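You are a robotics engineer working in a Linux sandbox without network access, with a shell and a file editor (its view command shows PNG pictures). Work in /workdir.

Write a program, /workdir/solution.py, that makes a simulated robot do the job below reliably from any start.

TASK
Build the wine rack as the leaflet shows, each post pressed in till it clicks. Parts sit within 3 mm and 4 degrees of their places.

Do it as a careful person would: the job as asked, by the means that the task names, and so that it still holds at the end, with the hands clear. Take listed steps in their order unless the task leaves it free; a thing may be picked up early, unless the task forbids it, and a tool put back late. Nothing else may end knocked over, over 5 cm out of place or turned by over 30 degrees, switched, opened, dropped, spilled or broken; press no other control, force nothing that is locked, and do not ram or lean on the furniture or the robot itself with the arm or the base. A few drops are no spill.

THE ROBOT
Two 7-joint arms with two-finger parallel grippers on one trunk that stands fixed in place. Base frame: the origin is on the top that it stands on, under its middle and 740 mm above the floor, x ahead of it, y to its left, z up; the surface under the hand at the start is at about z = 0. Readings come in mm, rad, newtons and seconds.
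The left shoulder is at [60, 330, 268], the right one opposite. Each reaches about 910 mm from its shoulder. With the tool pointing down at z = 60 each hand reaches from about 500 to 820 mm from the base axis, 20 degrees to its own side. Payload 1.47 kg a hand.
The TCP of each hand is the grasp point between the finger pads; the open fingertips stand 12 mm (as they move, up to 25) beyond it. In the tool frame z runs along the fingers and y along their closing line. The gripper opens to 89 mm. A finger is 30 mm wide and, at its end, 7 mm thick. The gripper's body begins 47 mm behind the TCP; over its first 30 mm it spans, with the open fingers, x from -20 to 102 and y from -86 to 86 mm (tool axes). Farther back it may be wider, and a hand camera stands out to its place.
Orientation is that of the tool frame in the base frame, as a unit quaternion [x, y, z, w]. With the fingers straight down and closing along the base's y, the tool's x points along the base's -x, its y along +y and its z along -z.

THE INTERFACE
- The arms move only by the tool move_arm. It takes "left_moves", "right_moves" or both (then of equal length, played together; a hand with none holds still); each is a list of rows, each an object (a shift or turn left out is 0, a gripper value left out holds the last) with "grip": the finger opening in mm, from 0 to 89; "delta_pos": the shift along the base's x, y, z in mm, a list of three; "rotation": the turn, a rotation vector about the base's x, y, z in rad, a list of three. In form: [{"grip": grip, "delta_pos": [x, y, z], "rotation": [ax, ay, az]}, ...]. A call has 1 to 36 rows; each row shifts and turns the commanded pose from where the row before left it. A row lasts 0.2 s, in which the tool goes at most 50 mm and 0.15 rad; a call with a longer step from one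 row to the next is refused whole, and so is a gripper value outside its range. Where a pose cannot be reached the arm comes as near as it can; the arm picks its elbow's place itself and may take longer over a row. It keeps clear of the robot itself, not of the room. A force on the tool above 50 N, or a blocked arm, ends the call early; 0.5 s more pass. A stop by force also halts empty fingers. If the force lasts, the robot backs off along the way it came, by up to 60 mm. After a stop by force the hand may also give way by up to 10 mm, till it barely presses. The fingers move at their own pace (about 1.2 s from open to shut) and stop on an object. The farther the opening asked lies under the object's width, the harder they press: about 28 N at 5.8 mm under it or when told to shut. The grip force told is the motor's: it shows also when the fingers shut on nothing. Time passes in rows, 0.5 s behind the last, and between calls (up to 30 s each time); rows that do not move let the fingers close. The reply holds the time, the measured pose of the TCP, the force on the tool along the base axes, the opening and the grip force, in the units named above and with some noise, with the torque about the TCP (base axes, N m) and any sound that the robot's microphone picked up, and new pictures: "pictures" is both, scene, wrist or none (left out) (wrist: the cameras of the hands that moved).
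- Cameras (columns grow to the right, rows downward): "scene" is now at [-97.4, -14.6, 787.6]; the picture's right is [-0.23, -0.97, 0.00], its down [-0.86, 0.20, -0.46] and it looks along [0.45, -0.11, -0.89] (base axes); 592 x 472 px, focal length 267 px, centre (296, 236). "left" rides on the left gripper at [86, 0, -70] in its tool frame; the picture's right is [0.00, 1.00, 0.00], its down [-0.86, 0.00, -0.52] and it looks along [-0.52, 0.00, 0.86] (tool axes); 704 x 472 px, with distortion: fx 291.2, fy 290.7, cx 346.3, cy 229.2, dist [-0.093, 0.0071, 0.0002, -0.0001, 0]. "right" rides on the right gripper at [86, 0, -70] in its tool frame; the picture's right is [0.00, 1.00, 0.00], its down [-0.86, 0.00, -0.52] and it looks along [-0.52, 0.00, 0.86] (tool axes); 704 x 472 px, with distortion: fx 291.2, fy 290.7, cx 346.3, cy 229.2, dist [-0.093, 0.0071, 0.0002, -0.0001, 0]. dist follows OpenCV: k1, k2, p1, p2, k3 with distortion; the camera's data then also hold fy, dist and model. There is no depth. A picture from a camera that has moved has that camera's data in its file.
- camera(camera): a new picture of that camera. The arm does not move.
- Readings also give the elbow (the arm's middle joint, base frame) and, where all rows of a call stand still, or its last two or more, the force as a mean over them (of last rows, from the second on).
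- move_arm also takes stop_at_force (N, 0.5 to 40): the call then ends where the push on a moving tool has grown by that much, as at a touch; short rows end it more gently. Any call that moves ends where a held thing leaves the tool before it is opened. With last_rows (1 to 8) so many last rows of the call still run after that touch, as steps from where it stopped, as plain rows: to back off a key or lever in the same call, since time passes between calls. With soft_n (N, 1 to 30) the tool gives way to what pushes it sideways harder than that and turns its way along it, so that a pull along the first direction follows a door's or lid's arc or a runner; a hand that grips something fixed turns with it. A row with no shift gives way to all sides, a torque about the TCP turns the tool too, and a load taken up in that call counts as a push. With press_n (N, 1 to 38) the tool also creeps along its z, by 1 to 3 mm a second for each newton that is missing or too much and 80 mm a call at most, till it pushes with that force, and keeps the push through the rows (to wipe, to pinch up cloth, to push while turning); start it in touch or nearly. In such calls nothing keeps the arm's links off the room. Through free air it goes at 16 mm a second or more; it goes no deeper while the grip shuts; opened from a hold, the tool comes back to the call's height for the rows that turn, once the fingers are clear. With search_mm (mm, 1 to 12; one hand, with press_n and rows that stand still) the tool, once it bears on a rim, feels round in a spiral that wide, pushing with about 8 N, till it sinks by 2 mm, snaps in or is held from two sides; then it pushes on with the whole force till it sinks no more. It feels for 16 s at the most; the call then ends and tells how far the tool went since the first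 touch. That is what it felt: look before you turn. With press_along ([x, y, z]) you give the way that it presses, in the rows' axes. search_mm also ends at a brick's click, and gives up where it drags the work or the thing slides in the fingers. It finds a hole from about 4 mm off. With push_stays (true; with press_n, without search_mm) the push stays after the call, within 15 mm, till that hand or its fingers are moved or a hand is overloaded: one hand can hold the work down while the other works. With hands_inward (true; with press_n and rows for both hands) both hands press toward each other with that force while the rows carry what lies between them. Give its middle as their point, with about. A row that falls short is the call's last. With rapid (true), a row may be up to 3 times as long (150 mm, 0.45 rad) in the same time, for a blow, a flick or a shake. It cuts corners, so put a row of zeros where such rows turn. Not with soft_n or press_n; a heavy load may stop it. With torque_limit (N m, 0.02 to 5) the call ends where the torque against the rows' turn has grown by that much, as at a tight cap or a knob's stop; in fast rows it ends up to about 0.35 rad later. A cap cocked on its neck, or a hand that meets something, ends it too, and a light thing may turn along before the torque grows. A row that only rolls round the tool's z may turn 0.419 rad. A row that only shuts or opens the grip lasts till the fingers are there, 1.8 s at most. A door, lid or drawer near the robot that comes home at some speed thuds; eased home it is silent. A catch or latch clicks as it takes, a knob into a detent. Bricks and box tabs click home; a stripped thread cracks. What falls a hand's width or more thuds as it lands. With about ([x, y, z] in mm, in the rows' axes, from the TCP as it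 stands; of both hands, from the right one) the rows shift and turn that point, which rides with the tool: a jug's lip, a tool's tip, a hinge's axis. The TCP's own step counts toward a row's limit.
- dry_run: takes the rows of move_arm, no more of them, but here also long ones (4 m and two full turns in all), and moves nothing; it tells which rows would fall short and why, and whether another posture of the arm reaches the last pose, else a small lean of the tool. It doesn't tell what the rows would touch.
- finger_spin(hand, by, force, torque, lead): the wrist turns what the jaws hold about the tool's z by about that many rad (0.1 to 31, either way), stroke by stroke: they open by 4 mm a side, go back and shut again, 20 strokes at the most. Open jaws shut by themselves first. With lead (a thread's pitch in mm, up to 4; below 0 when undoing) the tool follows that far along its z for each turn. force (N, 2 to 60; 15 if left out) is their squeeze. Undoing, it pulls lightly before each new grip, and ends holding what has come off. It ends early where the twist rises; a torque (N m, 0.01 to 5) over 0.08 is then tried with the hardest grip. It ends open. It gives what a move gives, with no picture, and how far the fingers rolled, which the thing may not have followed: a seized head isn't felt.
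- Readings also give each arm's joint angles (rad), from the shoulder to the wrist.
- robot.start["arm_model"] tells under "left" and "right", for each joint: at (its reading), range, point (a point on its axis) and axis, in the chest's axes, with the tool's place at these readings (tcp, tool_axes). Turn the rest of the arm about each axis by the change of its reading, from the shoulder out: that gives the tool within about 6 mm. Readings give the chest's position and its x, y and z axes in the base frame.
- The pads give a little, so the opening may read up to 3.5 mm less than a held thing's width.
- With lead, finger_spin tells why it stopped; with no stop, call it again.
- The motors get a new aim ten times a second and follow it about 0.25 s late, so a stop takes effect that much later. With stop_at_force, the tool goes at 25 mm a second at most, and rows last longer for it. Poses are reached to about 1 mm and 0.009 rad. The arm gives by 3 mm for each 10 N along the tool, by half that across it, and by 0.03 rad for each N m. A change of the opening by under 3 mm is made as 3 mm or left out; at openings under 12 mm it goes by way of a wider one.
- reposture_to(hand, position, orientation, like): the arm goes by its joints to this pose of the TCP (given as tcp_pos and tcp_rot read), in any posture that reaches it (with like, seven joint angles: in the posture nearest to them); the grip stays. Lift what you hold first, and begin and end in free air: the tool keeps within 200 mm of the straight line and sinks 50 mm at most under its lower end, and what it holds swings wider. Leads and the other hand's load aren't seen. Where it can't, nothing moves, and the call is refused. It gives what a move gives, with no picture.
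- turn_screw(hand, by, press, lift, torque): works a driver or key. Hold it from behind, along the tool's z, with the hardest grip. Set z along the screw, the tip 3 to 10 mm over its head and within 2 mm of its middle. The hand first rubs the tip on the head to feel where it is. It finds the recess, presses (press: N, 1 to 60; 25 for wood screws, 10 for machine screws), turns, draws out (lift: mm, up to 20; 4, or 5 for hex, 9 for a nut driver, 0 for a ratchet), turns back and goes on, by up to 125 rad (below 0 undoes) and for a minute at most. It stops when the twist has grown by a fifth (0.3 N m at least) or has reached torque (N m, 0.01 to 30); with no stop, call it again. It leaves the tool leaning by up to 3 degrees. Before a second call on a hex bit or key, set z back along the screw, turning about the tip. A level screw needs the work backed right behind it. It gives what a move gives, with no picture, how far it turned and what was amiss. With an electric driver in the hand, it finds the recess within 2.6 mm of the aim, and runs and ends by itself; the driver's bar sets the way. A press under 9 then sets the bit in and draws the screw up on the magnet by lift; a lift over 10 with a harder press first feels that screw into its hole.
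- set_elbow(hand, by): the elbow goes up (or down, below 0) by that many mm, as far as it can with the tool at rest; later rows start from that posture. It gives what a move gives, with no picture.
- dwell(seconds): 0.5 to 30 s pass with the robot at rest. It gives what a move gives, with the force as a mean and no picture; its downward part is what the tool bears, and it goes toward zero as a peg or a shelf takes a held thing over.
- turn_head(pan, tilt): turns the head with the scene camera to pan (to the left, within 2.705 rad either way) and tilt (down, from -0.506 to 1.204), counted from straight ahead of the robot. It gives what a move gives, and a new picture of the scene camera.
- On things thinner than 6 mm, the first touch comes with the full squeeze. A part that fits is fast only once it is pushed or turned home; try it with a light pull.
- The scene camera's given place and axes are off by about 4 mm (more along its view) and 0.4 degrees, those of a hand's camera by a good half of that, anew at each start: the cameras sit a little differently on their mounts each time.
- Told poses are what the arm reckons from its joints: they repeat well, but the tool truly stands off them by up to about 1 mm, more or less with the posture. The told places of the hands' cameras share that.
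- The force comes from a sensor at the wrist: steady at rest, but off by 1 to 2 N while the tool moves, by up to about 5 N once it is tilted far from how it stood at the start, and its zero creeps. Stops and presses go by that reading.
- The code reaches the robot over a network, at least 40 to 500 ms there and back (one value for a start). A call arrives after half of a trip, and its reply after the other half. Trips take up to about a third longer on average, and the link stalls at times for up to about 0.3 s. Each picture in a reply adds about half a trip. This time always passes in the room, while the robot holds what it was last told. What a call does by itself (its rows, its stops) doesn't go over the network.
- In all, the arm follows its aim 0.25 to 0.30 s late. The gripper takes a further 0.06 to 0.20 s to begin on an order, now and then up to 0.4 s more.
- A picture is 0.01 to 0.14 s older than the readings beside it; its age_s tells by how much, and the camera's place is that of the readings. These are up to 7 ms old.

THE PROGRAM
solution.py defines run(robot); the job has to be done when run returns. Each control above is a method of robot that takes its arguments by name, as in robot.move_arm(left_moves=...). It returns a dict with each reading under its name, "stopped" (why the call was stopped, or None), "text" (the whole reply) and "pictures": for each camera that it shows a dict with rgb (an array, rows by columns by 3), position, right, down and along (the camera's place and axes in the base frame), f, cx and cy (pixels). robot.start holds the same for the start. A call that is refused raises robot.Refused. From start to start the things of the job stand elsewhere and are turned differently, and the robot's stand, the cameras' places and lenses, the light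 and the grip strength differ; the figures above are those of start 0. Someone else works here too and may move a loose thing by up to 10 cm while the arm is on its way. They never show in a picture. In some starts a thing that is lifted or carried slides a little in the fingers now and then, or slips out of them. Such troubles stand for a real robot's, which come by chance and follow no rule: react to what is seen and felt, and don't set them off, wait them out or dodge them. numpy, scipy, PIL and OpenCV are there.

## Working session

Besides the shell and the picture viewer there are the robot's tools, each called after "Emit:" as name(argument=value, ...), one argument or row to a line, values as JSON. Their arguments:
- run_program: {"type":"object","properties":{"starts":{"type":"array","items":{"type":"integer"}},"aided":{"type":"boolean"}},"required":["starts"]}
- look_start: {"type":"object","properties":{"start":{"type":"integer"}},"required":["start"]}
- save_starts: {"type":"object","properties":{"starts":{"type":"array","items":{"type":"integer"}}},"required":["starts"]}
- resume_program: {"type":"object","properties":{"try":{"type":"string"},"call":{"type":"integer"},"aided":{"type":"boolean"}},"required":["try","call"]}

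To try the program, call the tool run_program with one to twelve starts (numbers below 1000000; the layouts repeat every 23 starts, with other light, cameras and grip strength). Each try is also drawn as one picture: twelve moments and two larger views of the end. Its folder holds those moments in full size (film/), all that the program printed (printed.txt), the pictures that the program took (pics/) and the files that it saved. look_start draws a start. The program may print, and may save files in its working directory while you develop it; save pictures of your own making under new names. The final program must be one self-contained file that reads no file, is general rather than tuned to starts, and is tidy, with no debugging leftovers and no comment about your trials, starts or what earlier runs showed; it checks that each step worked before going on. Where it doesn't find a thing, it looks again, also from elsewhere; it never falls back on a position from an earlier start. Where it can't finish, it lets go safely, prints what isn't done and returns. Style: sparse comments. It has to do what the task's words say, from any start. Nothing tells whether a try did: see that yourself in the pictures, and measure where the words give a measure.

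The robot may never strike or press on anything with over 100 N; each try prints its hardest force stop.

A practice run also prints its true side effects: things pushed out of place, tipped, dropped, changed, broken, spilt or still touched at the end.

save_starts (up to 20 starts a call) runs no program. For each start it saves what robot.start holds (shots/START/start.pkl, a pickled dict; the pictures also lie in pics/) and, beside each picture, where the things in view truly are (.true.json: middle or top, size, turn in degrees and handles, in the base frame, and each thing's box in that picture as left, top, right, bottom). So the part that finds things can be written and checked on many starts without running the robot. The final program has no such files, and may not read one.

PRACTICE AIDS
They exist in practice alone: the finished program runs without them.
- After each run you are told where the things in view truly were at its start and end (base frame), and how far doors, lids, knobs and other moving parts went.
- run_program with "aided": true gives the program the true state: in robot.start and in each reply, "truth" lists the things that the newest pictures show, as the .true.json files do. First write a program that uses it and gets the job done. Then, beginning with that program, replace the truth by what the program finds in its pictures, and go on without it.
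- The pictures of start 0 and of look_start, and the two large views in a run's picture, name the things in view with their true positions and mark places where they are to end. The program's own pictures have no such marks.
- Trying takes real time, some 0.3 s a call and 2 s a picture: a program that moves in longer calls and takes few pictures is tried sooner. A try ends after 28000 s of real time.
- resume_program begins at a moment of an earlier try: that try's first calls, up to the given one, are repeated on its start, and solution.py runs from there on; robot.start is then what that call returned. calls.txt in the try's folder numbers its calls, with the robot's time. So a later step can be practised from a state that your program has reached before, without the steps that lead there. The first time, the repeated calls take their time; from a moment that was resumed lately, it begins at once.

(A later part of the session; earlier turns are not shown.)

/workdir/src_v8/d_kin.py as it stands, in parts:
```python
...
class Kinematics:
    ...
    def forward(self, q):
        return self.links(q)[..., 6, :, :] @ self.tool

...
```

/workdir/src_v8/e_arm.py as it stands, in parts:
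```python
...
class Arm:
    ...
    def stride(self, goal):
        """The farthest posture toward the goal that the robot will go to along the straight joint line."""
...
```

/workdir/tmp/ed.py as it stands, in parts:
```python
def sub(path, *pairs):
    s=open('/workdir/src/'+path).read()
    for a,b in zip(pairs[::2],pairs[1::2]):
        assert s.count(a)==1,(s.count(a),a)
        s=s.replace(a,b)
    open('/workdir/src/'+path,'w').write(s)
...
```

```bash
cd /workdir && cat tmp/x_ref.py && cat src/f_rig.py
```

```text
from i_build import *  # DEV


def run(robot):
    rig = Rig(robot)
    arm = rig.arms[1]
    home = arm.q.copy()
    print("home", home, arm.opening)

    def go(q, like=True):
        pose = arm.kin.forward(q)
        try:
            r = robot.reposture_to(hand=arm.name, position=pose[:3, 3].tolist(), orientation=Rotation.from_matrix(pose[:3, :3]).as_quat().tolist(), **({"like": q.tolist()} if like else {}))
        except robot.Refused as e:
            return False
        arm.read(r)
        print("   ok", arm.q, "dq %.2f" % np.abs(arm.q - q).max(), r["clock"])
        return True

    goal = np.array([0.12, -0.13, 0.93, 1.83, -0.25, 1.74, -2.14])
    for _ in range(8):
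        for share in (1, 0.8, 0.6, 0.4, 0.2, 0.1):
            if go(arm.q + share * (goal - arm.q)):
                print("share", share)
                break
        else:
            print("stuck")
            break
        if share == 1:
            break
    print("back")
    for _ in range(8):
        for share in (1, 0.8, 0.6, 0.4, 0.2, 0.1):
            if go(arm.q + share * (home - arm.q)):
                print("share", share)
                break
        if share == 1:
            break
from e_arm import *  # DEV


# ---------------------------------------------------------------- the robot and what it knows of the table

class Setback(Exception):
    """A step did not go as planned."""


FLOOR = 45.0
UNSURVEYED = np.array([span((530, 1200), (-900, 900), (0, 420)), slab_below(150)[0]])


class Rig:
    def __init__(self, robot):
        self.robot = robot
        self.arms = [Arm(name, robot.start) for name in HANDS]
        self.parts, self.scenery = [], UNSURVEYED
        self.random = np.random.default_rng(0)
        self.sounds, self.lost, self.clues = [], [], []
        self.rack_in_doubt = self.fell_short = False

    def lose(self, part):
        if part in self.parts:
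            self.parts.remove(part)
            self.lost.append(part)
            self.clues.append(part.position)

    def other(self, arm):
        return self.arms[arm is self.arms[0]]

    def busy_arm(self):
        return next((arm for arm in self.arms if arm.held), None)

    def solids(self, without=()):
        """The solids of all parts that no hand holds."""
        skip = [*without, *(arm.held for arm in self.arms)]
        return np.concatenate([NO_SOLIDS] + [part.solids for part in self.parts if part not in skip])

    def obstacles(self, arm, without=(), parked=False):
        return np.concatenate([self.solids(without), self.scenery, POLE, slab_below(0), self.other(arm).berth(parked)])

    def call(self, control, **arguments):
        reply = getattr(self.robot, control)(**arguments)
        trace(control, arguments, reply)  # DEV
        self.text = [l for l in reply["text"].split("\n") if not l.startswith(("left_", "right_", "chest", "head", "clock", "left joints", "right joints"))]  # DEV
        self.listen(reply)
        self.fell_short = "out of reach" in reply["text"]
        for arm in self.arms:
            arm.read(reply)
            if reply["stopped"] or self.fell_short or "press_n" in arguments:
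                arm.aim, arm.landings = arm.pose, 1
        for arm in self.arms:
            if arm.held and arm.opening < 14:
                part, arm.held, self.rack_in_doubt = arm.held, None, True
                self.lose(part)
                raise Setback(f"the {part.kind} slipped out of the {arm.name} hand")
        if reply["stopped"] and (control == "reposture_to" or "blocked" in reply["stopped"]):
            self.rack_in_doubt = True
            raise Setback("an arm met something on its way")
        return reply

    def listen(self, reply):
        self.sounds += [line[6:].strip() for line in reply["text"].splitlines() if line.startswith("heard:")]

    def rows(self, arm, rows, **options):
        return self.call("move_arm", **{arm.name + "_moves": rows}, **options)

    def move(self, arm, goal, pace=40.0, **options):
        """A straight move of the tool at `pace` mm a row; tells whether a touch stopped it."""
        shift, spin = step_between(arm.aim, goal)
        count = min(math.ceil(max(np.linalg.norm(shift) / pace, np.linalg.norm(spin) / 0.12, 1)), 36)
        arm.aim = goal
        reply = self.rows(arm, [{"delta_pos": (shift / count).tolist(), "rotation": (spin / count).tolist()}] * count, **options)
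        if not reply["stopped"] and not self.fell_short and np.linalg.norm(arm.force) < 7:
            arm.landed(goal)
        return bool(reply["stopped"])

    def reach(self, arm, goal, pace=25.0, within=1.0):
        """A straight move through free air that has to arrive."""
        for _ in range(4):
            if self.move(arm, goal, pace) or self.fell_short:
                arm.shun(arm.q)
                raise Setback(f"the {arm.name} arm was held up")
            shift, spin = gap_between(arm.pose, goal)
            if shift < within and spin < within / 80:
                return
        if gap_between(arm.pose, goal)[0] > within + 2:
            raise Setback(f"the {arm.name} arm fell short")

    def grip(self, arm, opening):
        self.rows(arm, [{"grip": float(opening)}])

    def swing(self, arm, via):
        """Follows one straight line in joint space; tells whether the robot kept to it."""
        while True:
            step = arm.stride(via)
            pose = arm.kin.forward(step)
            try:
                self.call("reposture_to", hand=arm.name, position=pose[:3, 3].tolist(), like=step.tolist(),
                          orientation=Rotation.from_matrix(pose[:3, :3]).as_quat().tolist())
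            except self.robot.Refused as refusal:
                report("   REFUSED", show(pose), step, arm.q, refusal)  # DEV
                return False
            arm.landings = 2
            arm.landed(pose)
            if np.abs(arm.q - step).max() > 0.3:
                return False
            if np.allclose(step, via):
                return True

    def find_way(self, arm, posture):
        """Takes the arm by its joints to the posture, around everything that is known; tells whether it got there."""
        groups = [np.concatenate([self.solids(), self.scenery, POLE, slab_below(0)]), self.other(arm).berth(), slab_below(FLOOR)]
        for attempt in range(6):
            way = arm.route(posture, groups, self.random, direct=attempt in (0, 1))
            if way is None:
                break
            if all(self.swing(arm, via) for via in way):
                return True
            if gap_between(arm.pose, arm.kin.forward(posture))[0] < 5 and np.abs(arm.q - posture).max() < 0.6:
                return True
        arm.shun(posture)
        return False

    def travel(self, arm, posture):
        if not self.find_way(arm, posture):
            raise Setback(f"the {arm.name} arm found no free way")

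    def go_to(self, arm, poses):
        """Travels to the handiest of these tool poses; tells whether any was in reach."""
        obstacles, hand = self.obstacles(arm), arm.hand()
        poses = np.array(poses)
        poses = poses[clearance(placed(poses, hand), obstacles) > 15]
        stances = [arm.stance([pose], hand, obstacles) for pose in poses]
        posture, _ = min(stances, key=lambda stance: stance[1], default=(None, np.inf))
        return posture is not None and self.find_way(arm, posture)

    def park(self, arm):
        if not arm.is_parked():
            self.travel(arm, arm.rest())

    def look(self, arm):
        reply = self.robot.camera(camera=arm.name)
        self.listen(reply)
        picture = reply["pictures"][arm.name]
        view = View(picture, arm.lens, arm.pose, arm.opening)
        view.blockers = np.concatenate([arm.solids()[:11], self.other(arm).solids(), POLE])
        keep_picture(self, arm, picture, view, reply)  # DEV
        return view
```

Emit:
resume_program(
  try="035_start202",
  call=414,
)

```text
start 202: the program ran to its end; ended at 591 s after 8 calls; force stops 0; side effects: wj rack neck rail3 is still touched; picture: runs/036_start202/film.png
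truly, at the start (base frame, mm): wine rack base middle [299.0, -133.0, 18.0], turned -178.0 degrees; neck rail middle [561.0, 232.0, 18.0], turned 68.0 degrees; bottle rail middle [289.0, -310.0, 18.0], turned 177.0 degrees; neck rail middle [306.0, 156.0, 18.0], turned -9.0 degrees; bottle rail middle [355.0, -373.0, 18.0], turned -178.0 degrees; neck rail middle [212.0, 74.0, 18.0], turned 9.0 degrees; bottle rail middle [144.0, -460.0, 18.0], turned -173.0 degrees; top bar middle [552.0, 28.0, 16.0], turned -54.0 degrees; top bar middle [229.0, -654.0, 16.0], turned 116.0 degrees; rack post middle [245.0, 235.0, 51.0], turned -90.0 degrees; rack post middle [310.0, 235.0, 51.0], turned -90.0 degrees; rack post middle [310.0, -515.0, 51.0], turned -90.0 degrees; rack post middle [375.0, 235.0, 51.0], turned -90.0 degrees; rack post middle [440.0, 235.0, 51.0], turned -90.0 degrees; rack post middle [375.0, -515.0, 51.0], turned -90.0 degrees; rack post middle [440.0, -515.0, 51.0], turned -90.0 degrees
truly, at the end (base frame, mm): wine rack base middle [297.0, -133.0, 18.0], turned -178.0 degrees; neck rail middle [300.0, -197.0, 40.0], turned 2.0 degrees; bottle rail middle [295.0, -68.0, 142.0], turned -178.0 degrees; neck rail middle [299.0, -197.0, 142.0], turned 2.0 degrees; bottle rail middle [295.0, -68.0, 40.0], turned -178.0 degrees; neck rail middle [265.0, 32.0, 449.0], turned -180.0 degrees; bottle rail middle [144.0, -460.0, 18.0], turned -173.0 degrees; top bar middle [552.0, 28.0, 16.0], turned -54.0 degrees; top bar middle [229.0, -654.0, 16.0], turned 116.0 degrees; rack post middle [185.0, -72.0, 91.0], turned -15.0 degrees; rack post middle [190.0, -201.0, 91.0], turned -155.0 degrees; rack post middle [189.0, -201.0, 193.0], turned -26.0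 degrees; rack post middle [405.0, -64.0, 193.0], turned 3.0 degrees; rack post middle [410.0, -194.0, 91.0], turned -144.0 degrees; rack post middle [405.0, -64.0, 91.0], turned -118.0 degrees; rack post middle [409.0, -194.0, 193.0], turned -55.0 degrees
home [-0.52  0.43  2.01  1.45 -0.4   1.87 -1.74] 22.0
   ok [-0.1   0.08  1.32  1.68 -0.3   1.79 -1.99] dq 0.05 585.9
share 0.6
   ok [ 0.16 -0.13  0.89  1.83 -0.25  1.74 -2.14] dq 0.04 587.1
share 1
back
   ok [-0.24  0.21  1.56  1.6  -0.34  1.82 -1.9 ] dq 0.00 589.1
share 0.6
   ok [-0.5   0.45  2.    1.44 -0.42  1.88 -1.73] dq 0.03 590.6
share 1
```

```bash
cd /workdir && cat src/e_arm.py src/d_kin.py
```

```text
from c_search import *  # DEV
from d_kin import *  # DEV


# ---------------------------------------------------------------- one arm

ALONG_Y = rotvec(EX * np.pi / 2)
POLE = np.array([box([0, 0, 45], [52, 52, 47], round_=True), span((-45, 58), (-28, 28), (0, 175)),
                 span((-35, 35), (-28, 28), (0, 700)), span((-150, 35), (-70, 70), (690, 860))])
LIMBS = [(0, span((-50, 50), (-55, 65), (-112, 0))), (0, box([0, 38, 0], [52, 52, 90], ALONG_Y, True)),
         (1, span((-50, 50), (-46, 128), (0, 160))), (1, box([0, 0, 195], [46, 46, 55], round_=True)),
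         (2, span((-42, 55), (-55, 70), (215, 315))), (2, box([52, -12, 293], [50, 50, 92], ALONG_Y, True)),
         (3, span((-68, 30), (-104, 52), (285, 410))), (3, box([-25, 0, 455], [46, 46, 60], round_=True)),
         (4, span((-65, 12), (-88, 52), (510, 680))), (5, span((-142, 15), (-55, 55), (590, 680)))]
JOINT_SWEEP = np.array([600, 650, 450, 550, 280, 300, 120])
REST_TURNS = np.linspace(0.5, 1.7, 4)


def lineage(node):
    return [node[0]] + (lineage(node[1]) if node[1] else [])


class Arm:
    """An arm's state, its solids and its ways through free air."""

    def __init__(self, name, start):
        self.name, self.side = name, 1 if name == "left" else -1
        chest = frame(start["chest position"], np.array(start["chest axes"]).T)
        self.kin = Kinematics(start["arm_model"][name], chest)
        at_shoulder = frame(self.kin.shoulder)
        mirrored = at_shoulder @ np.diag([1, -self.side, 1, 1])  # the limbs are given for the right arm
        self.limbs = [(joint, placed(mirrored, solid[None])) for joint, solid in LIMBS]
        self.column = placed(at_shoulder, np.array([box([0, 0, -190], [65, 65, 80], round_=True),
                                                    span((-110, 0), (-30, 30), (-270, -200))]))
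        self.sweep = placed(at_shoulder, box([0, 0, 55], [145, 145, 110], round_=True)[None])
        self.lens = Lens()
        self.held, self.grasp, self.in_hand = None, None, np.eye(4)
        self.read(start)
        self.aim, self.landings = self.pose, 1
        self.shunned, self.rest_turn = np.zeros((0, 7)), REST_TURNS[0]

    def read(self, reply):
        self.pose = frame(reply[self.name + "_tcp_pos"], Rotation.from_quat(reply[self.name + "_tcp_rot"]).as_matrix())
        self.q = np.array(reply[self.name + "_joint angles"], float)
        self.force = np.array(reply[self.name + "_force"], float)
        self.opening = max(float(reply[self.name + "_gripper_width"]), 0.0)
        if self.held:
            self.held.pose = self.pose @ self.in_hand

    def take(self, part, grasp, in_hand=None):
        self.held, self.grasp, self.in_hand = part, grasp, inverse(grasp.pose) if in_hand is None else in_hand
        part.pose = self.pose @ self.in_hand

    def landed(self, goal):
        """Keeps track of the commanded pose, round which the tool lands with a little scatter."""
        shift, spin = gap_between(self.pose, goal)
        self.landings = self.landings + 1 if shift < 2 and spin < 0.02 else 1
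        self.aim = twisted(goal, np.concatenate(step_between(goal, self.pose)) / min(self.landings, 6))

    def give(self, force):
        """The twist by which the arm yields to a force on the tool."""
        J = self.kin.jacobian(self.q)[1]
        return 0.115 * J @ J[:3].T @ force / np.repeat([1, 300], 3) + np.r_[0.26 * force, 0, 0, 0]

    def shun(self, posture):
        self.shunned = np.vstack([self.shunned, posture])

    def rest(self):
        """Elbow upright, hand out to the side, and the shoulder's hub turned away from the work."""
        return np.array([self.rest_turn, -0.12, -0.8 - self.rest_turn, 1.7, 0, 1.6, self.q[6].clip(-2.5, 2.5)])

    def is_parked(self):
        return gap_between(self.pose, self.kin.forward(self.rest()))[0] < 30 and abs(self.q[0] - self.rest_turn) < 0.3

    def hub_room(self, turns, obstacles):
        """The gap round the hub, which stands out from the shoulder, at these angles of the first joint."""
        return clearance(placed(self.kin.links(np.outer(turns, np.eye(7)[0]))[:, 0], self.limbs[1][1]), obstacles, 20)

    def free_turns(self, obstacles):
        """The range of the first joint that the hub can sweep from its rest."""
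        turns = np.linspace(self.kin.low[0], self.kin.high[0], 50)
        blocked = turns[self.hub_room(turns, obstacles) < 6]
        return (blocked[blocked < self.rest_turn].max(initial=-np.inf), blocked[blocked > self.rest_turn].min(initial=np.inf))

    def hand(self, opening=None):
        """The gripper's solids in the tool frame, with those of what it holds first."""
        load = placed(self.in_hand, self.held.shape.solids) if self.held else NO_SOLIDS
        return np.concatenate([load, gripper_solids(self.opening if opening is None else opening)])

    def solids_at(self, postures, hand):
        links = self.kin.links(postures)
        limbs = np.concatenate([placed(links[:, joint], solid) for joint, solid in self.limbs], 1)
        return limbs, placed(links[:, 6] @ self.kin.tool, hand)

    def solids(self, posture=None, hand=None):
        limbs, hand = self.solids_at((self.q if posture is None else posture)[None], self.hand() if hand is None else hand)
        return np.concatenate([self.column, limbs[0], hand[0]])

    def own_room(self, limbs, hand, cap=30.0):
        far = np.concatenate([limbs[:, 8:], hand], 1)
        return np.min([clearance(far, self.column, cap + 9) - 9, clearance(far, limbs[:, :4], cap + 9) - 9,
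                       clearance(hand[:, :-1], limbs[:, 4:9], cap) + 10], 0)

    def room(self, postures, hand, groups, cap=30.0):
        """Each posture's gaps to each group of obstacles and to the arm itself."""
        limbs, hand = self.solids_at(postures, hand)
        movers = np.concatenate([limbs[:, 1:], hand], 1)
        return np.stack([clearance(movers, group, cap) for group in groups] + [self.own_room(limbs, hand, cap)], 1)

    def berth(self, parked=False):
        """The space round this arm that the other one has to keep out of."""
        solids = self.solids(self.rest(), NO_SOLIDS) if parked else self.solids()
        return np.concatenate([grown(solids[:2], 10), grown(solids[2:10], 27), grown(solids[10:], 8)])

    def awkwardness(self, postures):
        """Low for postures with the elbow up, the wrist unfolded and every joint far from its ends."""
        elbow = self.kin.links(postures)[..., 3, :, :] @ np.append(self.kin.points[3], 1)
        return (6 * np.maximum(0.45 - self.kin.slack(postures), 0) + np.maximum(500 - elbow[..., 2], 0) / 150
                + 4 * np.maximum(0.35 - postures[..., 5], 0) + 4 * np.maximum(0.75 - postures[..., 3], 0)
                + 0.25 * np.abs(postures[..., [2, 4]]).sum(-1))

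    def stance(self, poses, hand, obstacles, near=None):
        """The best posture at the first pose from which the arm can follow the others, and its cost."""
        postures, (low, high) = self.kin.postures(poses[-1]), self.free_turns(obstacles)
        postures = postures[(self.kin.slack(postures) > 0.12) & (low < postures[:, 0]) & (postures[:, 0] < high)]
        if not len(postures):
            return None, np.inf
        travel = np.abs(postures - (self.q if near is None else near))
        cost = self.awkwardness(postures) + 0.25 * travel.max(1) + 0.05 * travel.sum(1)
        order = np.argsort(cost)
        for batch in (order[:12], order[12:200:4]):
            if not len(batch):
                break
            paths = self.kin.follow(postures[batch], poses[::-1])
            good = (self.kin.slack(np.nan_to_num(paths, nan=9.0)) > 0.12).all(1)
            paths, batch = paths[good], batch[good]
            if not len(batch):
                continue
            ends = paths[:, [0, -1]].reshape(-1, 7)
            limbs, at_hand = self.solids_at(ends, hand)
            room = np.minimum(clearance(limbs[:, 1:], obstacles, 40), self.own_room(limbs, at_hand, 40)).reshape(-1, 2).min(1)
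            agility = np.linalg.svd(self.kin.jacobian(paths)[1], compute_uv=False).min((1, 2))
            total = (cost[batch] + self.awkwardness(paths[:, -1]) - self.awkwardness(paths[:, 0]) / 2
                     + 30 * np.maximum(0.18 - agility, 0)
                     + np.where(room > 6, (40 - room) / 20, np.inf)
                     + 3 * (np.abs(paths[:, -1, None] - self.shunned).max(-1) < 0.4).sum(1))
            if np.isfinite(total.min()):
                return paths[total.argmin(), -1], total.min()
        return None, np.inf

    def route(self, goal, groups, random, direct=True):
        """Postures joined by straight lines in joint space that lead to the goal through free air."""
        hand, ends = self.hand(), np.array([self.q, goal])
        tight = np.minimum(self.room(ends, hand, groups) - 3, 18)

        def advance(a, b):
            """How far the line from a toward b is free."""
            line = np.linspace(a, b, 2 + int(np.abs(b - a) @ JOINT_SWEEP / 25))
            away = np.abs(line[:, None] - ends) @ JOINT_SWEEP
            need = np.minimum((tight + 0.03 * np.maximum(away[..., None] - 60, 0)).min(1), 18)
            for k in range(1, len(line), 16):
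                blocked = (self.room(line[k:k + 16], hand, groups, 20) < need[k:k + 16]).any(1)
                if blocked.any():
                    return line[max(k + blocked.argmax() - 2, 0)]
            return b

        def grow(tree, toward):
            parent = min(tree, key=lambda node: np.abs(node[0] - toward) @ JOINT_SWEEP)
            reached = advance(parent[0], toward)
            if reached is toward or np.abs(reached - parent[0]) @ JOINT_SWEEP > 70:
                tree.append((reached, parent))
                return reached
            return None

        if direct and advance(self.q, goal) is goal:
            return [goal]
        trees = [[(end, None)] for end in ends]
        for attempt, via in enumerate(self.detours(ends, random, direct)):
            reached = grow(trees[attempt % 2], via) if np.isfinite(via).all() else None
            if reached is not None and grow(trees[1 - attempt % 2], reached) is reached:
                path = lineage(trees[0][-1])[::-1] + lineage(trees[1][-1])[1:]
                way, at = [], 0
                while at < len(path) - 1:
                    at = next(k for k in range(len(path) - 1, at, -1) if k == at + 1
                              or (at or k < len(path) - 1) and advance(path[at], path[k]) is path[k])
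                    way.append(path[at])
                return way
        return None

    def detours(self, ends, random, plain):
        """Postures to try on the way, for each end in turn: first straight above it, then ever wilder ones."""
        poses = self.kin.forward(ends)
        ceiling = max(poses[:, 2, 3].max() + 60, 450)
        for lift in (80, 160, 260) if plain else ():
            for end, pose in zip(ends, poses):
                heights = np.linspace(0, min(lift, ceiling - pose[2, 3]), 8)
                via = self.kin.follow(end, [shifted(pose, height * EZ) for height in heights])[-1]
                yield via.clip(self.kin.low + 0.08, self.kin.high - 0.08)
        for attempt in range(900):
            via = np.average(ends, 0, random.random(2) + 1e-6) + (0.08 + attempt / 600) * random.normal(size=7)
            via = via.clip(self.kin.low + 0.15, self.kin.high - 0.15)
            if self.kin.forward(via)[2, 3] < ceiling + attempt / 5:
                yield via

    def stride(self, goal):
        """The farthest posture toward the goal that the robot will go to along the straight joint line."""
        for share in (1, 0.5, 0.33, 0.2, 0.1):
            line = np.linspace(self.q, self.q + share * (goal - self.q), 13)
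            points = self.kin.forward(line)[:, :3, 3]
            off = np.linalg.norm(points - np.linspace(points[0], points[-1], 13), axis=1).max()
            if off < 130 and points[:, 2].min() > points[[0, -1], 2].min() - 30 and np.abs(line[-1] - self.q).max() < 2.6:
                break
        return line[-1]


from a_geom import *  # DEV


# ---------------------------------------------------------------- arm kinematics

def dot(a, b):
    return (a * b).sum(-1)


def spin_matrices(axis, angle):
    K = np.cross(axis[..., None, :], -np.eye(3))
    s, c = np.sin(angle)[..., None, None], np.cos(angle)[..., None, None]
    return np.eye(3) + s * K + (1 - c) * (K @ K)


def angle_about(axis, a, b):
    return np.arctan2(dot(axis, np.cross(a, b)), dot(a, b) - dot(axis, a) * dot(axis, b))


def angles_for_dot(axis, a, b, value):
    """Both angles by which `a` turns about `axis` to have that dot product with `b`."""
    along = dot(axis, a) * dot(axis, b)
    cos, sin = dot(a, b) - along, dot(np.cross(axis, a), b)
    ratio = (value - along) / np.maximum(np.hypot(cos, sin), 1e-9)
    spread = np.arccos(np.where(np.abs(ratio) <= 1, ratio, np.nan))
    return np.arctan2(sin, cos) + np.stack([spread, -spread])


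class Kinematics:
    """One arm, restated with all joints at zero. Joints 1-3 meet, and so do 5 and 6."""

    def __init__(self, model, chest):
        self.points = apply(chest, model["point"])
        self.axes = unit(np.array(model["axis"]) @ chest[:3, :3].T)
        self.tool = chest @ frame(model["tcp"], Rotation.from_matrix(np.array(model["tool_axes"]).T).as_matrix())
        self.low, self.high = np.array(model["range"]).T
        links = self.links(-np.array(model["at"]))
        self.points = np.array([apply(links[i], self.points[i]) for i in range(7)])
        self.axes = np.array([links[i, :3, :3] @ self.axes[i] for i in range(7)])
        self.tool = links[6] @ self.tool
        self.shoulder = self.points[1]

    def links(self, q):
        joint = np.zeros(np.shape(q) + (4, 4))
        joint[..., :3, :3] = spin_matrices(self.axes, np.asarray(q))
        joint[..., :3, 3] = self.points - times(joint[..., :3, :3], self.points)
        joint[..., 3, 3] = 1
        for i in range(1, 7):
            joint[..., i, :, :] = joint[..., i - 1, :, :] @ joint[..., i, :, :]
        return joint

    def forward(self, q):
        return self.links(q)[..., 6, :, :] @ self.tool

    def jacobian(self, q):
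        links = self.links(q)
        pose = links[..., 6, :, :] @ self.tool
        axes = times(links[..., :3, :3], self.axes)
        points = times(links[..., :3, :3], self.points) + links[..., :3, 3]
        linear = np.cross(axes, pose[..., None, :3, 3] - points) / 300
        return pose, np.swapaxes(np.concatenate([linear, axes], -1), -1, -2)

    def slack(self, q):
        return np.minimum(q - self.low, self.high - q).min(-1)

    def postures(self, T, count=72):
        """The postures that reach T, sampled along the last joint."""
        a, p, S = self.axes, self.points, self.shoulder
        q7 = np.linspace(self.low[6], self.high[6], count)
        G = T @ inverse(self.tool)
        undo = spin_matrices(a[6], -q7)
        R6 = G[:3, :3] @ undo
        reach = apply(G, times(undo, p[4] - p[6]) + p[6]) - S
        upper, fore = S - p[3], p[4] - p[3]
        q4 = angles_for_dot(a[3], fore, upper, (dot(fore, fore) + dot(upper, upper) - dot(reach, reach)) / 2)
        R4 = spin_matrices(a[3], q4)
        bent, line = unit(times(R4, fore) - upper), unit(reach)
        normal = unit(np.cross(bent, line))
        onto = spin_matrices(normal, angle_about(normal, bent, line))
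        swivel = angles_for_dot(line, times(onto @ R4, a[4]), times(R6, a[5]), dot(a[4], a[5]))
        R3 = spin_matrices(line, swivel) @ onto
        aim = times(R3, a[2])
        q2 = angles_for_dot(a[1], a[2], a[0], dot(aim, a[0]))
        R2 = spin_matrices(a[1], q2)
        q1 = angle_about(a[0], times(R2, a[2]), aim)
        rest = np.swapaxes(spin_matrices(a[0], q1) @ R2, -1, -2) @ R3
        q3 = angle_about(a[2], a[1], times(rest, a[1]))
        rest = np.swapaxes(R3 @ R4, -1, -2) @ R6
        q5 = angle_about(a[4], a[5], times(rest, a[5]))
        q6 = -angle_about(a[5], a[4], times(np.swapaxes(rest, -1, -2), a[4]))
        q = np.stack(np.broadcast_arrays(q1, q2, q3, q4, q5, q6, q7), -1).reshape(-1, 7)
        q = q[np.isfinite(q).all(1)]
        q = self.low + (q - self.low) % (2 * np.pi)
        return q[self.slack(q) >= 0]

    def follow(self, q, poses):
        """The postures that least joint motion passes through along these poses; NaN once it falls short."""
        q, path = np.array(q, float), []
        for T in poses:
            for last in (False, False, False, True):
                pose, J = self.jacobian(q)
                spin = 0.5 * np.cross(np.swapaxes(pose[..., :3, :3], -1, -2), T[:3, :3].T).sum(-2)
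                error = np.concatenate([(T[:3, 3] - pose[..., :3, 3]) / 300, spin], -1)
                if last:
                    break
                Jt = np.swapaxes(J, -1, -2)
                q = q + (Jt @ np.linalg.solve(J @ Jt + 1e-3 * np.eye(6), error[..., None]))[..., 0]
            path.append(np.where(np.abs(error).max(-1, keepdims=True) < 0.004, q, np.nan))
        return np.stack(path, -2)
```

```bash
cd /workdir/tmp && python - <<'EOF'
from ed import sub
sub('f_rig.py', '''        while True:
            step = arm.stride(via)
            pose = arm.kin.forward(step)
''', '''        share, refusals = 1, 0
        while share > 0.2 and refusals < 6:
            step = arm.q + share * (arm.stride(via) - arm.q)
            pose = arm.kin.forward(step)
''', '''  # DEV
                return False
            arm.landings = 2
''', '''  # DEV
                share, refusals = share / 2, refusals + 1
                continue
            share, arm.landings = 1, 2
''', '''            if np.allclose(step, via):
                return True

''', '''            if np.allclose(step, via):
                return True
        return False

''')
EOF
cd /workdir && ./b.sh && sed -n '/def swing/,/def find_way/p' src/f_rig.py && cat src/i_build.py
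```

```text
2254 solution.py
    def swing(self, arm, via):
        """Follows one straight line in joint space; tells whether the robot kept to it."""
        share, refusals = 1, 0
        while share > 0.2 and refusals < 6:
            step = arm.q + share * (arm.stride(via) - arm.q)
            pose = arm.kin.forward(step)
            try:
                self.call("reposture_to", hand=arm.name, position=pose[:3, 3].tolist(), like=step.tolist(),
                          orientation=Rotation.from_matrix(pose[:3, :3]).as_quat().tolist())
            except self.robot.Refused as refusal:
                report("   REFUSED", show(pose), step, arm.q, refusal)  # DEV
                share, refusals = share / 2, refusals + 1
                continue
            share, arm.landings = 1, 2
            arm.landed(pose)
            if np.abs(arm.q - step).max() > 0.3:
                return False
            if np.allclose(step, via):
                return True
        return False

    def find_way(self, arm, posture):
from h_plan import *  # DEV


# ---------------------------------------------------------------- building

FEET = {"post": [[0, 0, -POST_BODY / 2]], "top bar": [[-PEG_Y, 0, -2], [PEG_Y, 0, -2]],
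        **{kind: [[-PEG_X, 0, -RAIL_HEIGHT / 2], [PEG_X, 0, -RAIL_HEIGHT / 2]] for kind in RAILS}}
HELD_FAST, HELD_LOOSELY = ([0.7, 0.4, 0.15], [0.002, 0.002, 0.003]), ([0.8, 0.4, 5], [0.006, 0.12, 0.006])
ASTRAY = ([5, 0.4, 5], [0.006, 0.12, 0.006])
TOP_TIER = 13
WHOLE_RACK = span((-126, 126), (-81, 81), (0, 265))[None]
SETTLED = stiffness([1, 1, 0.05], [5e-4, 5e-4, 0.01])


def leaflet_steps():
    """Each part's kind and its pose on the base, in the order of building."""
    steps = []
    for tier in range(3):
        floor = 4 + tier * TIER
        steps += [(kind, frame([0, s * PEG_Y, floor + RAIL_HEIGHT / 2])) for s, kind in zip(SIGNS, RAILS)]
        if tier < 2:
            steps += [("post", frame([e * PEG_X, s * PEG_Y, floor + RAIL_HEIGHT + POST_BODY / 2])) for e in SIGNS for s in SIGNS]
    return steps + [("top bar", frame([e * PEG_X, 0, floor + RAIL_HEIGHT + 2]) @ turn(EZ, np.pi / 2)) for e in SIGNS]


def seated(kind, pose, seat):
    """Whether a part in this pose stands upright with its feet in their seats."""
    feet, seats = apply(pose, FEET[kind]), apply(seat, FEET[kind])
    off = min(feet - seats, feet[::-1] - seats, key=np.linalg.norm)
    return np.linalg.norm(off[:, :2], axis=1).max() < 4 and off[:, 2].max() < 5 and pose[2, 2] > math.cos(0.07)


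class Builder(Planner):
    def __init__(self, robot):
        super().__init__(robot)
        self.steps, self.silent_posts = [("base", np.eye(4))] + leaflet_steps(), 0

    def bearers(self, number):
        """For each foot of a step's part: where it belongs on the base, and the step that put in what bears it."""
        kind, place = self.steps[number]
        return [(foot, next(k for k in reversed(range(number)) if
                            (np.abs(apply(inverse(self.steps[k][1]), foot))[:2] < SHAPES[self.steps[k][0]].half[:2]).all()))
                for foot in apply(place, FEET[kind])]

    def seat(self, number):
        """Where a step's part comes to rest, given how the parts under it stand."""
        base, (kind, place) = self.rack[0].pose, self.steps[number]
        feet = np.array([apply(base, foot) for foot, _ in self.bearers(number)])
        found = np.array([apply(self.rack[k].pose @ inverse(self.steps[k][1]), foot) for foot, k in self.bearers(number)])
        angle = angle_about(EZ, feet[-1] - feet[0], found[-1] - found[0]) if len(feet) > 1 else 0.0
        share = 0.5 if kind in RAILS else 1.0  # a rail has play, so it is drawn toward its proper place
        return twisted(base @ place, share * np.r_[(found - feet).mean(0)[:2], 0, angle * EZ])

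    def pick(self, part, hold):
        arm = hold.arm
        self.park(self.other(arm))
        self.grip(arm, hold.opening)
        self.travel(arm, hold.posture)
        grasp, out, start = inverse(part.pose) @ hold.tool, way_out(hold.tool), part.pose
        above = max(highest(part.solids).max() + 10 - lowest(placed(hold.tool, gripper_solids(hold.opening))).min(), 20)
        for height in (HOVER, above):
            self.reach(arm, shifted(part.pose @ grasp, height * out), within=4)
            self.check_surroundings(part, self.look(arm))
            if np.linalg.norm(part.position - start[:3, 3]) > 25:
                raise Setback(f"the {part.kind} has moved")
        tool = part.pose @ grasp
        if elbow_room(tool[None], closing_hand(hold.grasp.width, hold.opening), self.obstacles(arm, [part]))[0] < 1:
            raise Setback(f"there is no room for the fingers at the {part.kind}")
        if gap_between(arm.aim, shifted(tool, above * out))[0] > 1.5:
            self.reach(arm, shifted(tool, above * out))
        if self.move(arm, tool, 10, stop_at_force=6):
            self.lose(part)
            raise Setback(f"the fingers met something at the {part.kind}")
        if gap_between(arm.pose, tool)[0] > 1.5:
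            self.reach(arm, tool)
        self.close_on(arm, part, hold, tool)
        self.move(arm, shifted(tool, 20 * out), 8)
        lifted = np.array([shifted(tool, height * out) for height in LIFTS])
        self.move(arm, lifted[clearance(placed(lifted, arm.hand()), self.solids(), 12).argmax()], 25)
        self.see_in_hand(arm, self.look(arm))

    def drag(self, part, hold, way):
        """Draws a part along the table under the shut fingertips."""
        arm = hold.arm
        self.park(self.other(arm))
        self.grip(arm, 0)
        self.travel(arm, hold.posture)
        self.lose(part)
        self.reach(arm, shifted(hold.tool, 30 * EZ), within=3)
        if self.move(arm, shifted(hold.tool, -6 * EZ), 3, stop_at_force=3):
            self.rows(arm, [{}] * 9 + [{"delta_pos": (way / 27).tolist()}] * 27, press_n=6, press_along=[0, 0, -1])
        self.move(arm, shifted(arm.pose, HOVER * EZ), 30)

    def close_on(self, arm, part, hold, tool):
        self.grip(arm, 0)
        if not -4 < arm.opening - hold.grasp.width < 3:
            self.grip(arm, hold.opening)
            if not self.other(arm).held:
                self.lose(part)
            raise Setback(f"the fingers missed the {part.kind}")
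        shift, spin = step_between(np.eye(4), inverse(tool) @ arm.pose)
        arm.take(part, hold.grasp._replace(pose=hold.grasp.pose @ frame(shift * [1, 0, 1]) @ turn(EY, spin[1])))

    def check_surroundings(self, part, view):
        for other in self.loose():
            close = clearance(other.solids[None], placed(view.tool, span((-40, 40), (-50, 50), (0, 140))[None]), 60)[0] < 60
            if (other is part or close) and not self.confirm(other, [view]):
                self.lose(other)
                raise Setback(f"a {other.kind} is not where it was")

    def see_in_hand(self, arm, view):
        """Finds how the held part sits in the fingers, in case it has slid."""
        part, screens, axes = arm.held, self.screens(arm.held), view.tool[:3, :3]

        def fitted(start, freedom, reach, along=0):
            pose = view.tool @ start @ inverse(arm.grasp.pose) @ frame(along * EX)
            return Fit(part.shape, pose, [view], screens, stiffness(*freedom, axes), reach)

        def merit(fit):
            return fit.support * min(fit.seen / 35, 1)

        fast = fitted(np.eye(4), HELD_FAST, (2.0, 1.2, 0.8))
        fits = [fitted(np.eye(4), HELD_LOOSELY, (5.0, 3.0, 1.5, 0.8))]
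        slide = slid_by(part.shape, fits[0].pose, [view], screens)
        if slide or max(merit(fast), merit(fits[0])) < 0.7:
            fits += [fitted(frame([x, 0, z]) @ turn(EY, angle), ASTRAY, (6.0, 3.0, 1.5, 0.8), along) for along in {0, slide}
                     for x in (0, -10, 10) for z in (-9, 0, 9) for angle in (0, -0.12, 0.12, -0.3, 0.3)]
        slid = max(fits, key=merit)
        report("    in hand", show(inverse(view.tool) @ fast.pose @ arm.grasp.pose), fast.support, show(inverse(view.tool) @ slid.pose @ arm.grasp.pose), slid.support, slid.seen)  # DEV
        if max(merit(fast), merit(slid)) < 0.45:
            raise Setback(f"the {part.kind} can't be made out in the hand")
        if merit(slid) > merit(fast) + 0.08 * (not slide):
            report("    SLID")  # DEV
            arm.take(part, arm.grasp._replace(pose=inverse(slid.pose) @ view.tool))
        else:
            arm.take(part, arm.grasp, inverse(view.tool) @ fast.pose)

    def hand_over(self, giver, seat):
        part, taker = giver.held, self.other(giver)
        self.park(taker)
        meeting = self.plan_meeting(giver, part, giver.grasp, seat)
        if not meeting:
            raise Setback(f"the {part.kind} can't be passed to the other hand")
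        give, take = meeting
        self.travel(giver, give.posture)
        self.reach(giver, give.tool, within=4)
        self.see_in_hand(giver, self.look(giver))
        self.grip(taker, take.opening)
        self.travel(taker, take.posture)
        tool = part.pose @ take.grasp.pose
        self.reach(taker, tool @ frame(-50 * EZ), within=2)
        if self.move(taker, tool, 10, stop_at_force=6):
            raise Setback("the hands met")
        self.close_on(taker, part, take, tool)
        giver.held = None
        self.grip(giver, give.opening)
        self.move(giver, giver.aim @ frame(-70 * EZ), 20)
        self.park(giver)
        self.see_in_hand(taker, self.look(taker))

    def take_aim(self, arm, number):
        """Looks at the held part and at what is to bear it."""
        view = self.look(arm)
        self.see_in_hand(arm, view)
        if not self.follow_rack([view]):
            self.rack_in_doubt = True
            raise Setback("the rack is not where it was")
        for k in {k for _, k in self.bearers(number)} - {0}:
            bearer = self.rack[k]
            fit = Fit(bearer.shape, bearer.pose, [view], self.screens(bearer), SETTLED, (2.0, 1.0))
            report("    bearer", k, fit.pose[:3, 3] - bearer.position, fit.support, fit.seen)  # DEV
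            if fit.seen > 25 and fit.support > LIKELY:
                bearer.pose = fit.pose

    def put_in(self, hold, number):
        """Lowers the held part into its seat and lets go."""
        arm, part = hold.arm, hold.arm.held
        twist = inverse(self.seat(number)) @ hold.tool @ inverse(arm.grasp.pose)

        def tool(height):
            return shifted(self.seat(number) @ twist @ inverse(arm.in_hand), height * EZ)

        def height():
            return arm.pose[2, 3] - tool(0)[2, 3]

        def note(word):  # DEV
            report("    " + word, show(inverse(tool(0)) @ arm.pose), arm.force, self.sounds, self.text[:1] if "since" in str(self.text) else "")  # DEV

        self.travel(arm, hold.posture)
        for above in (60, PEG_LENGTH + 9):
            self.reach(arm, tool(above), within=4)
            self.take_aim(arm, number)
        self.reach(arm, tool(PEG_LENGTH + 3))
        self.move(arm, tool(-14), 3, stop_at_force=12)
        note("down")  # DEV
        for _ in FEET[part.kind]:  # a search may find one foot's hole only
            if 3.5 < height() < PEG_LENGTH + 3:
                self.rows(arm, [{}] * 3, press_n=14, search_mm=3, press_along=[0, 0, -1])
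                note("search")  # DEV
        if not -10 < height() < 6:
            arm.shun(hold.posture)
            raise Setback(f"the {part.kind} didn't go in")
        if part.kind not in RAILS:
            self.bear_down(arm, (20, 26))
            note("pressed")  # DEV
        part.pose = self.seat(number)
        self.let_go(arm, hold.opening)

    def bear_down(self, arm, forces):
        """Pushes straight down from a touch, with each of these forces in turn till something clicks."""
        touch, asked = arm.pose, 0.0
        for force in forces:
            if not self.clicked():
                asked += force - (arm.force[2] if asked else 0)
                self.move(arm, twisted(touch, arm.give(-asked * EZ)), 2)
                report("      bear", force, asked, np.concatenate(step_between(touch, arm.pose)), arm.force, self.sounds)  # DEV
        if asked:
            self.move(arm, arm.pose, 10)

    def let_go(self, arm, opening):
        arm.held = None
        self.grip(arm, opening)
        self.move(arm, shifted(arm.pose, 90 * way_out(arm.pose)), 30)

    def set_down(self, arm):
        """Puts what the hand holds on a free spot of the table."""
        part, (low, high) = arm.held, self.table[:, 1]
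        self.park(self.other(arm))
        axes = [frame(spot, rot) for spot in lattice(np.arange(220, 520, 45), np.arange(low + 140, high - 140, 45), [0])
                for rot in attitudes(8, (0, 90) if part.kind == "post" else (0,))]
        poses = np.array([pose for axis in axes for pose in resting_poses(part.kind, axis)])
        poses = poses[(poses @ arm.grasp.pose)[:, 2, 2] < -0.4]
        room = clearance(placed(poses, part.shape.solids), np.concatenate([self.solids(), self.scenery]), 60)
        merit = room - np.linalg.norm(poses[:, :3, 3] - part.position, axis=1) / 30
        best = np.argsort(-merit)[:min(120, (room > 8).sum())]
        for height in (0, 15):  # the fingertips may stand out under the part
            holds = ((self.hold(arm, part.kind, shifted(poses[k], height * EZ), arm.grasp), merit[k]) for k in best)
            holds = list(itertools.islice((pair for pair in holds if pair[0]), 20))
            if holds:
                break
        else:
            raise Setback(f"there is no place to put the {part.kind} down")
        hold, _ = min(holds, key=lambda pair: pair[0].cost - pair[1] / 12)
        self.travel(arm, hold.posture)
        self.reach(arm, shifted(hold.tool, 15 * EZ), within=3)
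        self.move(arm, shifted(hold.tool, -(20 + height) * EZ), 3, stop_at_force=4)
        part.prior = LOOSE
        self.let_go(arm, hold.opening)

    def press_on(self, part, foot, forces):
        """Presses with shut fingertips on the top of the part, over one of its feet."""
        spot = frame([foot[0], foot[1], part.shape.half[2]])
        for pitch in (0, 0.25, -0.25):
            grasp = Grasp(turn(EY, pitch) @ DOWNWARD @ frame(-fingertip(0) * EZ), 0, 0)
            holds = [self.hold(arm, "post", part.pose @ spot, grasp, [part]) for arm in self.arms]
            hold = min(filter(None, holds), key=lambda hold: hold.cost + 5 * hold.arm.is_parked(), default=None)
            if hold:
                break
        else:
            raise Setback(f"the top of the {part.kind} is out of reach")
        arm = hold.arm
        self.park(self.other(arm))
        self.travel(arm, hold.posture)
        self.grip(arm, 0)
        self.reach(arm, shifted(hold.tool, 18 * EZ))
        touched = self.move(arm, shifted(hold.tool, -10 * EZ), 3, stop_at_force=4)
        report("    thumb", show(inverse(hold.tool) @ arm.pose), arm.force, self.sounds)  # DEV
        if touched:
            self.bear_down(arm, forces)
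        self.move(arm, shifted(hold.tool, 70 * EZ), 30)
        self.grip(arm, 44)
        if not touched:
            self.lose(part)
            raise Setback(f"the {part.kind} is not where it was put")

    def sits(self, part, number):
        """Looks whether the part is in its seat, from more sides if one look leaves a doubt."""
        views = [self.look(min(self.arms, key=Arm.is_parked))]
        for last in (False, True):
            self.follow_rack(views)
            seat, screens = self.seat(number), self.screens(part)
            snug = Fit(part.shape, seat, views, screens, SETTLED, (2.0, 1.0))
            free = Fit(part.shape, seat, views, screens, stiffness(4, 0.05))
            report("    sits", show(inverse(self.rack[0].pose @ self.steps[number][1]) @ free.pose), free.support, snug.support, free.seen)  # DEV
            fits = snug.support > max(free.support - 0.05, CERTAIN) or free.support > CERTAIN and seated(part.kind, free.pose, seat)
            if fits and not slid_by(part.shape, seat, views, screens):
                part.pose = snug.pose
                return True
            views += [] if last else self.views_round(seat[:3, 3])
        return False

    def choose(self, kind, parts, seat):
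        """The part to take next and the hold on it. One that the rack hems in is first drawn into the open."""
        for _, group in itertools.groupby(sorted(parts, key=self.turn_of), self.turn_of):
            group = list(group)
            choice = self.plan_fetch(group, seat)
            if choice:
                return choice
            for part in group:
                drag = 0 < self.off_base(part.position) < 120 and self.plan_drag(part)
                if drag:
                    report("  drag", drag[0].arm.name, show(inverse(self.rack[0].pose) @ part.pose), show(inverse(self.rack[0].pose) @ drag[0].tool @ DOWNWARD), drag[1])  # DEV
                    self.drag(part, *drag)
                    raise Setback(f"the {kind} lay too near the rack")
        for part in parts:
            self.lose(part)
        raise Setback(f"no {kind} can be reached")

    def fetch(self, kind, parts, seat):
        part, hold = self.choose(kind, parts, seat)
        report("  pick", hold.arm.name, show(part.pose), "grasp", show(hold.grasp.pose @ DOWNWARD), hold.opening, hold.cost)  # DEV
        self.grudges.update({part: 1, (part, hold.arm): 0.5, (part, hold.arm, id(hold.grasp)): 1.5})
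        self.sounds = []
        self.pick(part, hold)
        return hold.arm

    def bring(self, parts, number):
        """Gets one of these parts into the step's seat, going on with the one in hand if there is one."""
        kind = self.steps[number][0]
        arm = self.busy_arm() or self.fetch(kind, parts, self.seat(number))
        part, hold = arm.held, self.seat_hold(arm, kind, self.seat(number), arm.grasp)
        if not hold:
            self.hand_over(arm, self.seat(number))
            arm = self.other(arm)
            hold = self.seat_hold(arm, kind, self.seat(number), arm.grasp)
        if not hold:
            raise Setback(f"the {kind} can't be seated as it is held")
        self.park(self.other(arm))
        self.put_in(hold, number)
        if not (kind == "post" and self.clicked() or self.sits(part, number)):
            self.lose(part)
            raise Setback(f"the {kind} doesn't sit")
        return part

    def clicked(self):
        return "snap" in self.sounds

    def add(self, number):
        kind = self.steps[number][0]
        parts = [part for part in self.loose() if part.kind == kind and self.suits(part, number)]
        there = [part for part in parts if seated(kind, part.pose, self.seat(number))]
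        part = there[0] if there else self.bring(parts, number)
        if kind == "top bar":
            for foot in FEET[kind]:
                self.press_on(part, foot, (20,))
        if kind != "post" or self.fasten(part, number):
            self.rack[number] = part

    def fasten(self, post, number):
        """Presses a post till it clicks; False if its rail proves to be the one without catches."""
        rail = self.rack[self.bearers(number)[0][1]]
        for _ in range(2):
            if not self.clicked():
                self.press_on(post, FEET["post"][0], (26, 34, 39, 43))
        if self.clicked():
            rail.catches = True
        elif rail.catches or any(other.kind == rail.kind and other.catches is False for other in self.parts):
            self.silent_posts += 1
        else:
            report("PLAIN", rail.kind)  # DEV
            rail.catches = False
        return rail.catches is not False

    def suits(self, part, number):
        return part.catches is not False or number >= TOP_TIER

    def next_step(self):
        """The first step still to do, passing over the posts of a rail that has to come off again."""
        return next(number for number in range(1, len(self.steps)) if number not in self.rack
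                    and all(k in self.rack and self.suits(self.rack[k], k) for _, k in self.bearers(number)))

    def advance(self):
        """Takes the next step. A rail in which no post clicks is rid of its post, put aside and kept for the top."""
        self.search()
        if not self.rack:
            raise Setback("the base is not to be seen")
        for arm in self.arms:
            arm.rest_turn = REST_TURNS[arm.hub_room(REST_TURNS, placed(self.rack[0].pose, WHOLE_RACK)).argmax()]
        for number, part in list(self.rack.items()):
            load = np.concatenate([NO_SOLIDS] + [other.solids for other in self.loose()])
            if not self.suits(part, number) and not self.busy_arm() and clearance(part.solids[None], load)[0] > 3:
                del self.rack[number]
        number = self.next_step()
        report("STEP", number, self.steps[number][0], "call", CALLS[0])  # DEV
        spares = [part for part in self.loose() if self.on_rack(part) and not self.suits(part, number)]
        arm = self.busy_arm()
        if arm and not self.suits(arm.held, number):
            self.set_down(arm)
        elif spares and not arm:
            self.set_down(self.fetch(spares[0].kind, spares[:1], spares[0].pose))
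        else:
            self.add(number)

    def withdraw(self):
        for arm in self.arms:
            if arm.pose[2, 3] < 340:
                self.move(arm, shifted(arm.pose, min(80, 380 - arm.pose[2, 3]) * way_out(arm.pose)), 25)

    def persist(self, action, attempts=8):
        """Tries an action till it works; a part that keeps failing is put down to be taken afresh."""
        for attempt in range(attempts):
            try:
                if attempt:
                    self.withdraw()
                if attempt in (3, 6) and self.busy_arm():
                    self.set_down(self.busy_arm())
                action()
                return None
            except (Setback, self.robot.Refused) as setback:
                report("SETBACK", setback)  # DEV
                trouble = setback
        return trouble

    def clear_away(self):
        for arm in self.arms:
            if arm.held:
                self.set_down(arm)
        for arm in sorted(self.arms, key=Arm.is_parked):
            self.park(arm)

    def build(self):
        trouble = self.persist(self.survey, attempts=3)
        while not trouble and len(self.rack) < len(self.steps):
            trouble = self.persist(self.advance)
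        if trouble:
            left = collections.Counter(kind for number, (kind, _) in enumerate(self.steps) if number and number not in self.rack)
            print(f"Not done, as {trouble}. Still to be put in:", ", ".join(f"{n} x {kind}" for kind, n in left.items()))
            self.withdraw()
        if self.persist(self.clear_away, attempts=3):
            print("Not done: the hands could not be taken back to their rest.")
        elif self.silent_posts:
            print(f"Not done: {self.silent_posts} of the posts stand in their holes but did not click.")
        elif not trouble:
            print("The wine rack is built.")


def run(robot):
    Builder(robot).build()
```

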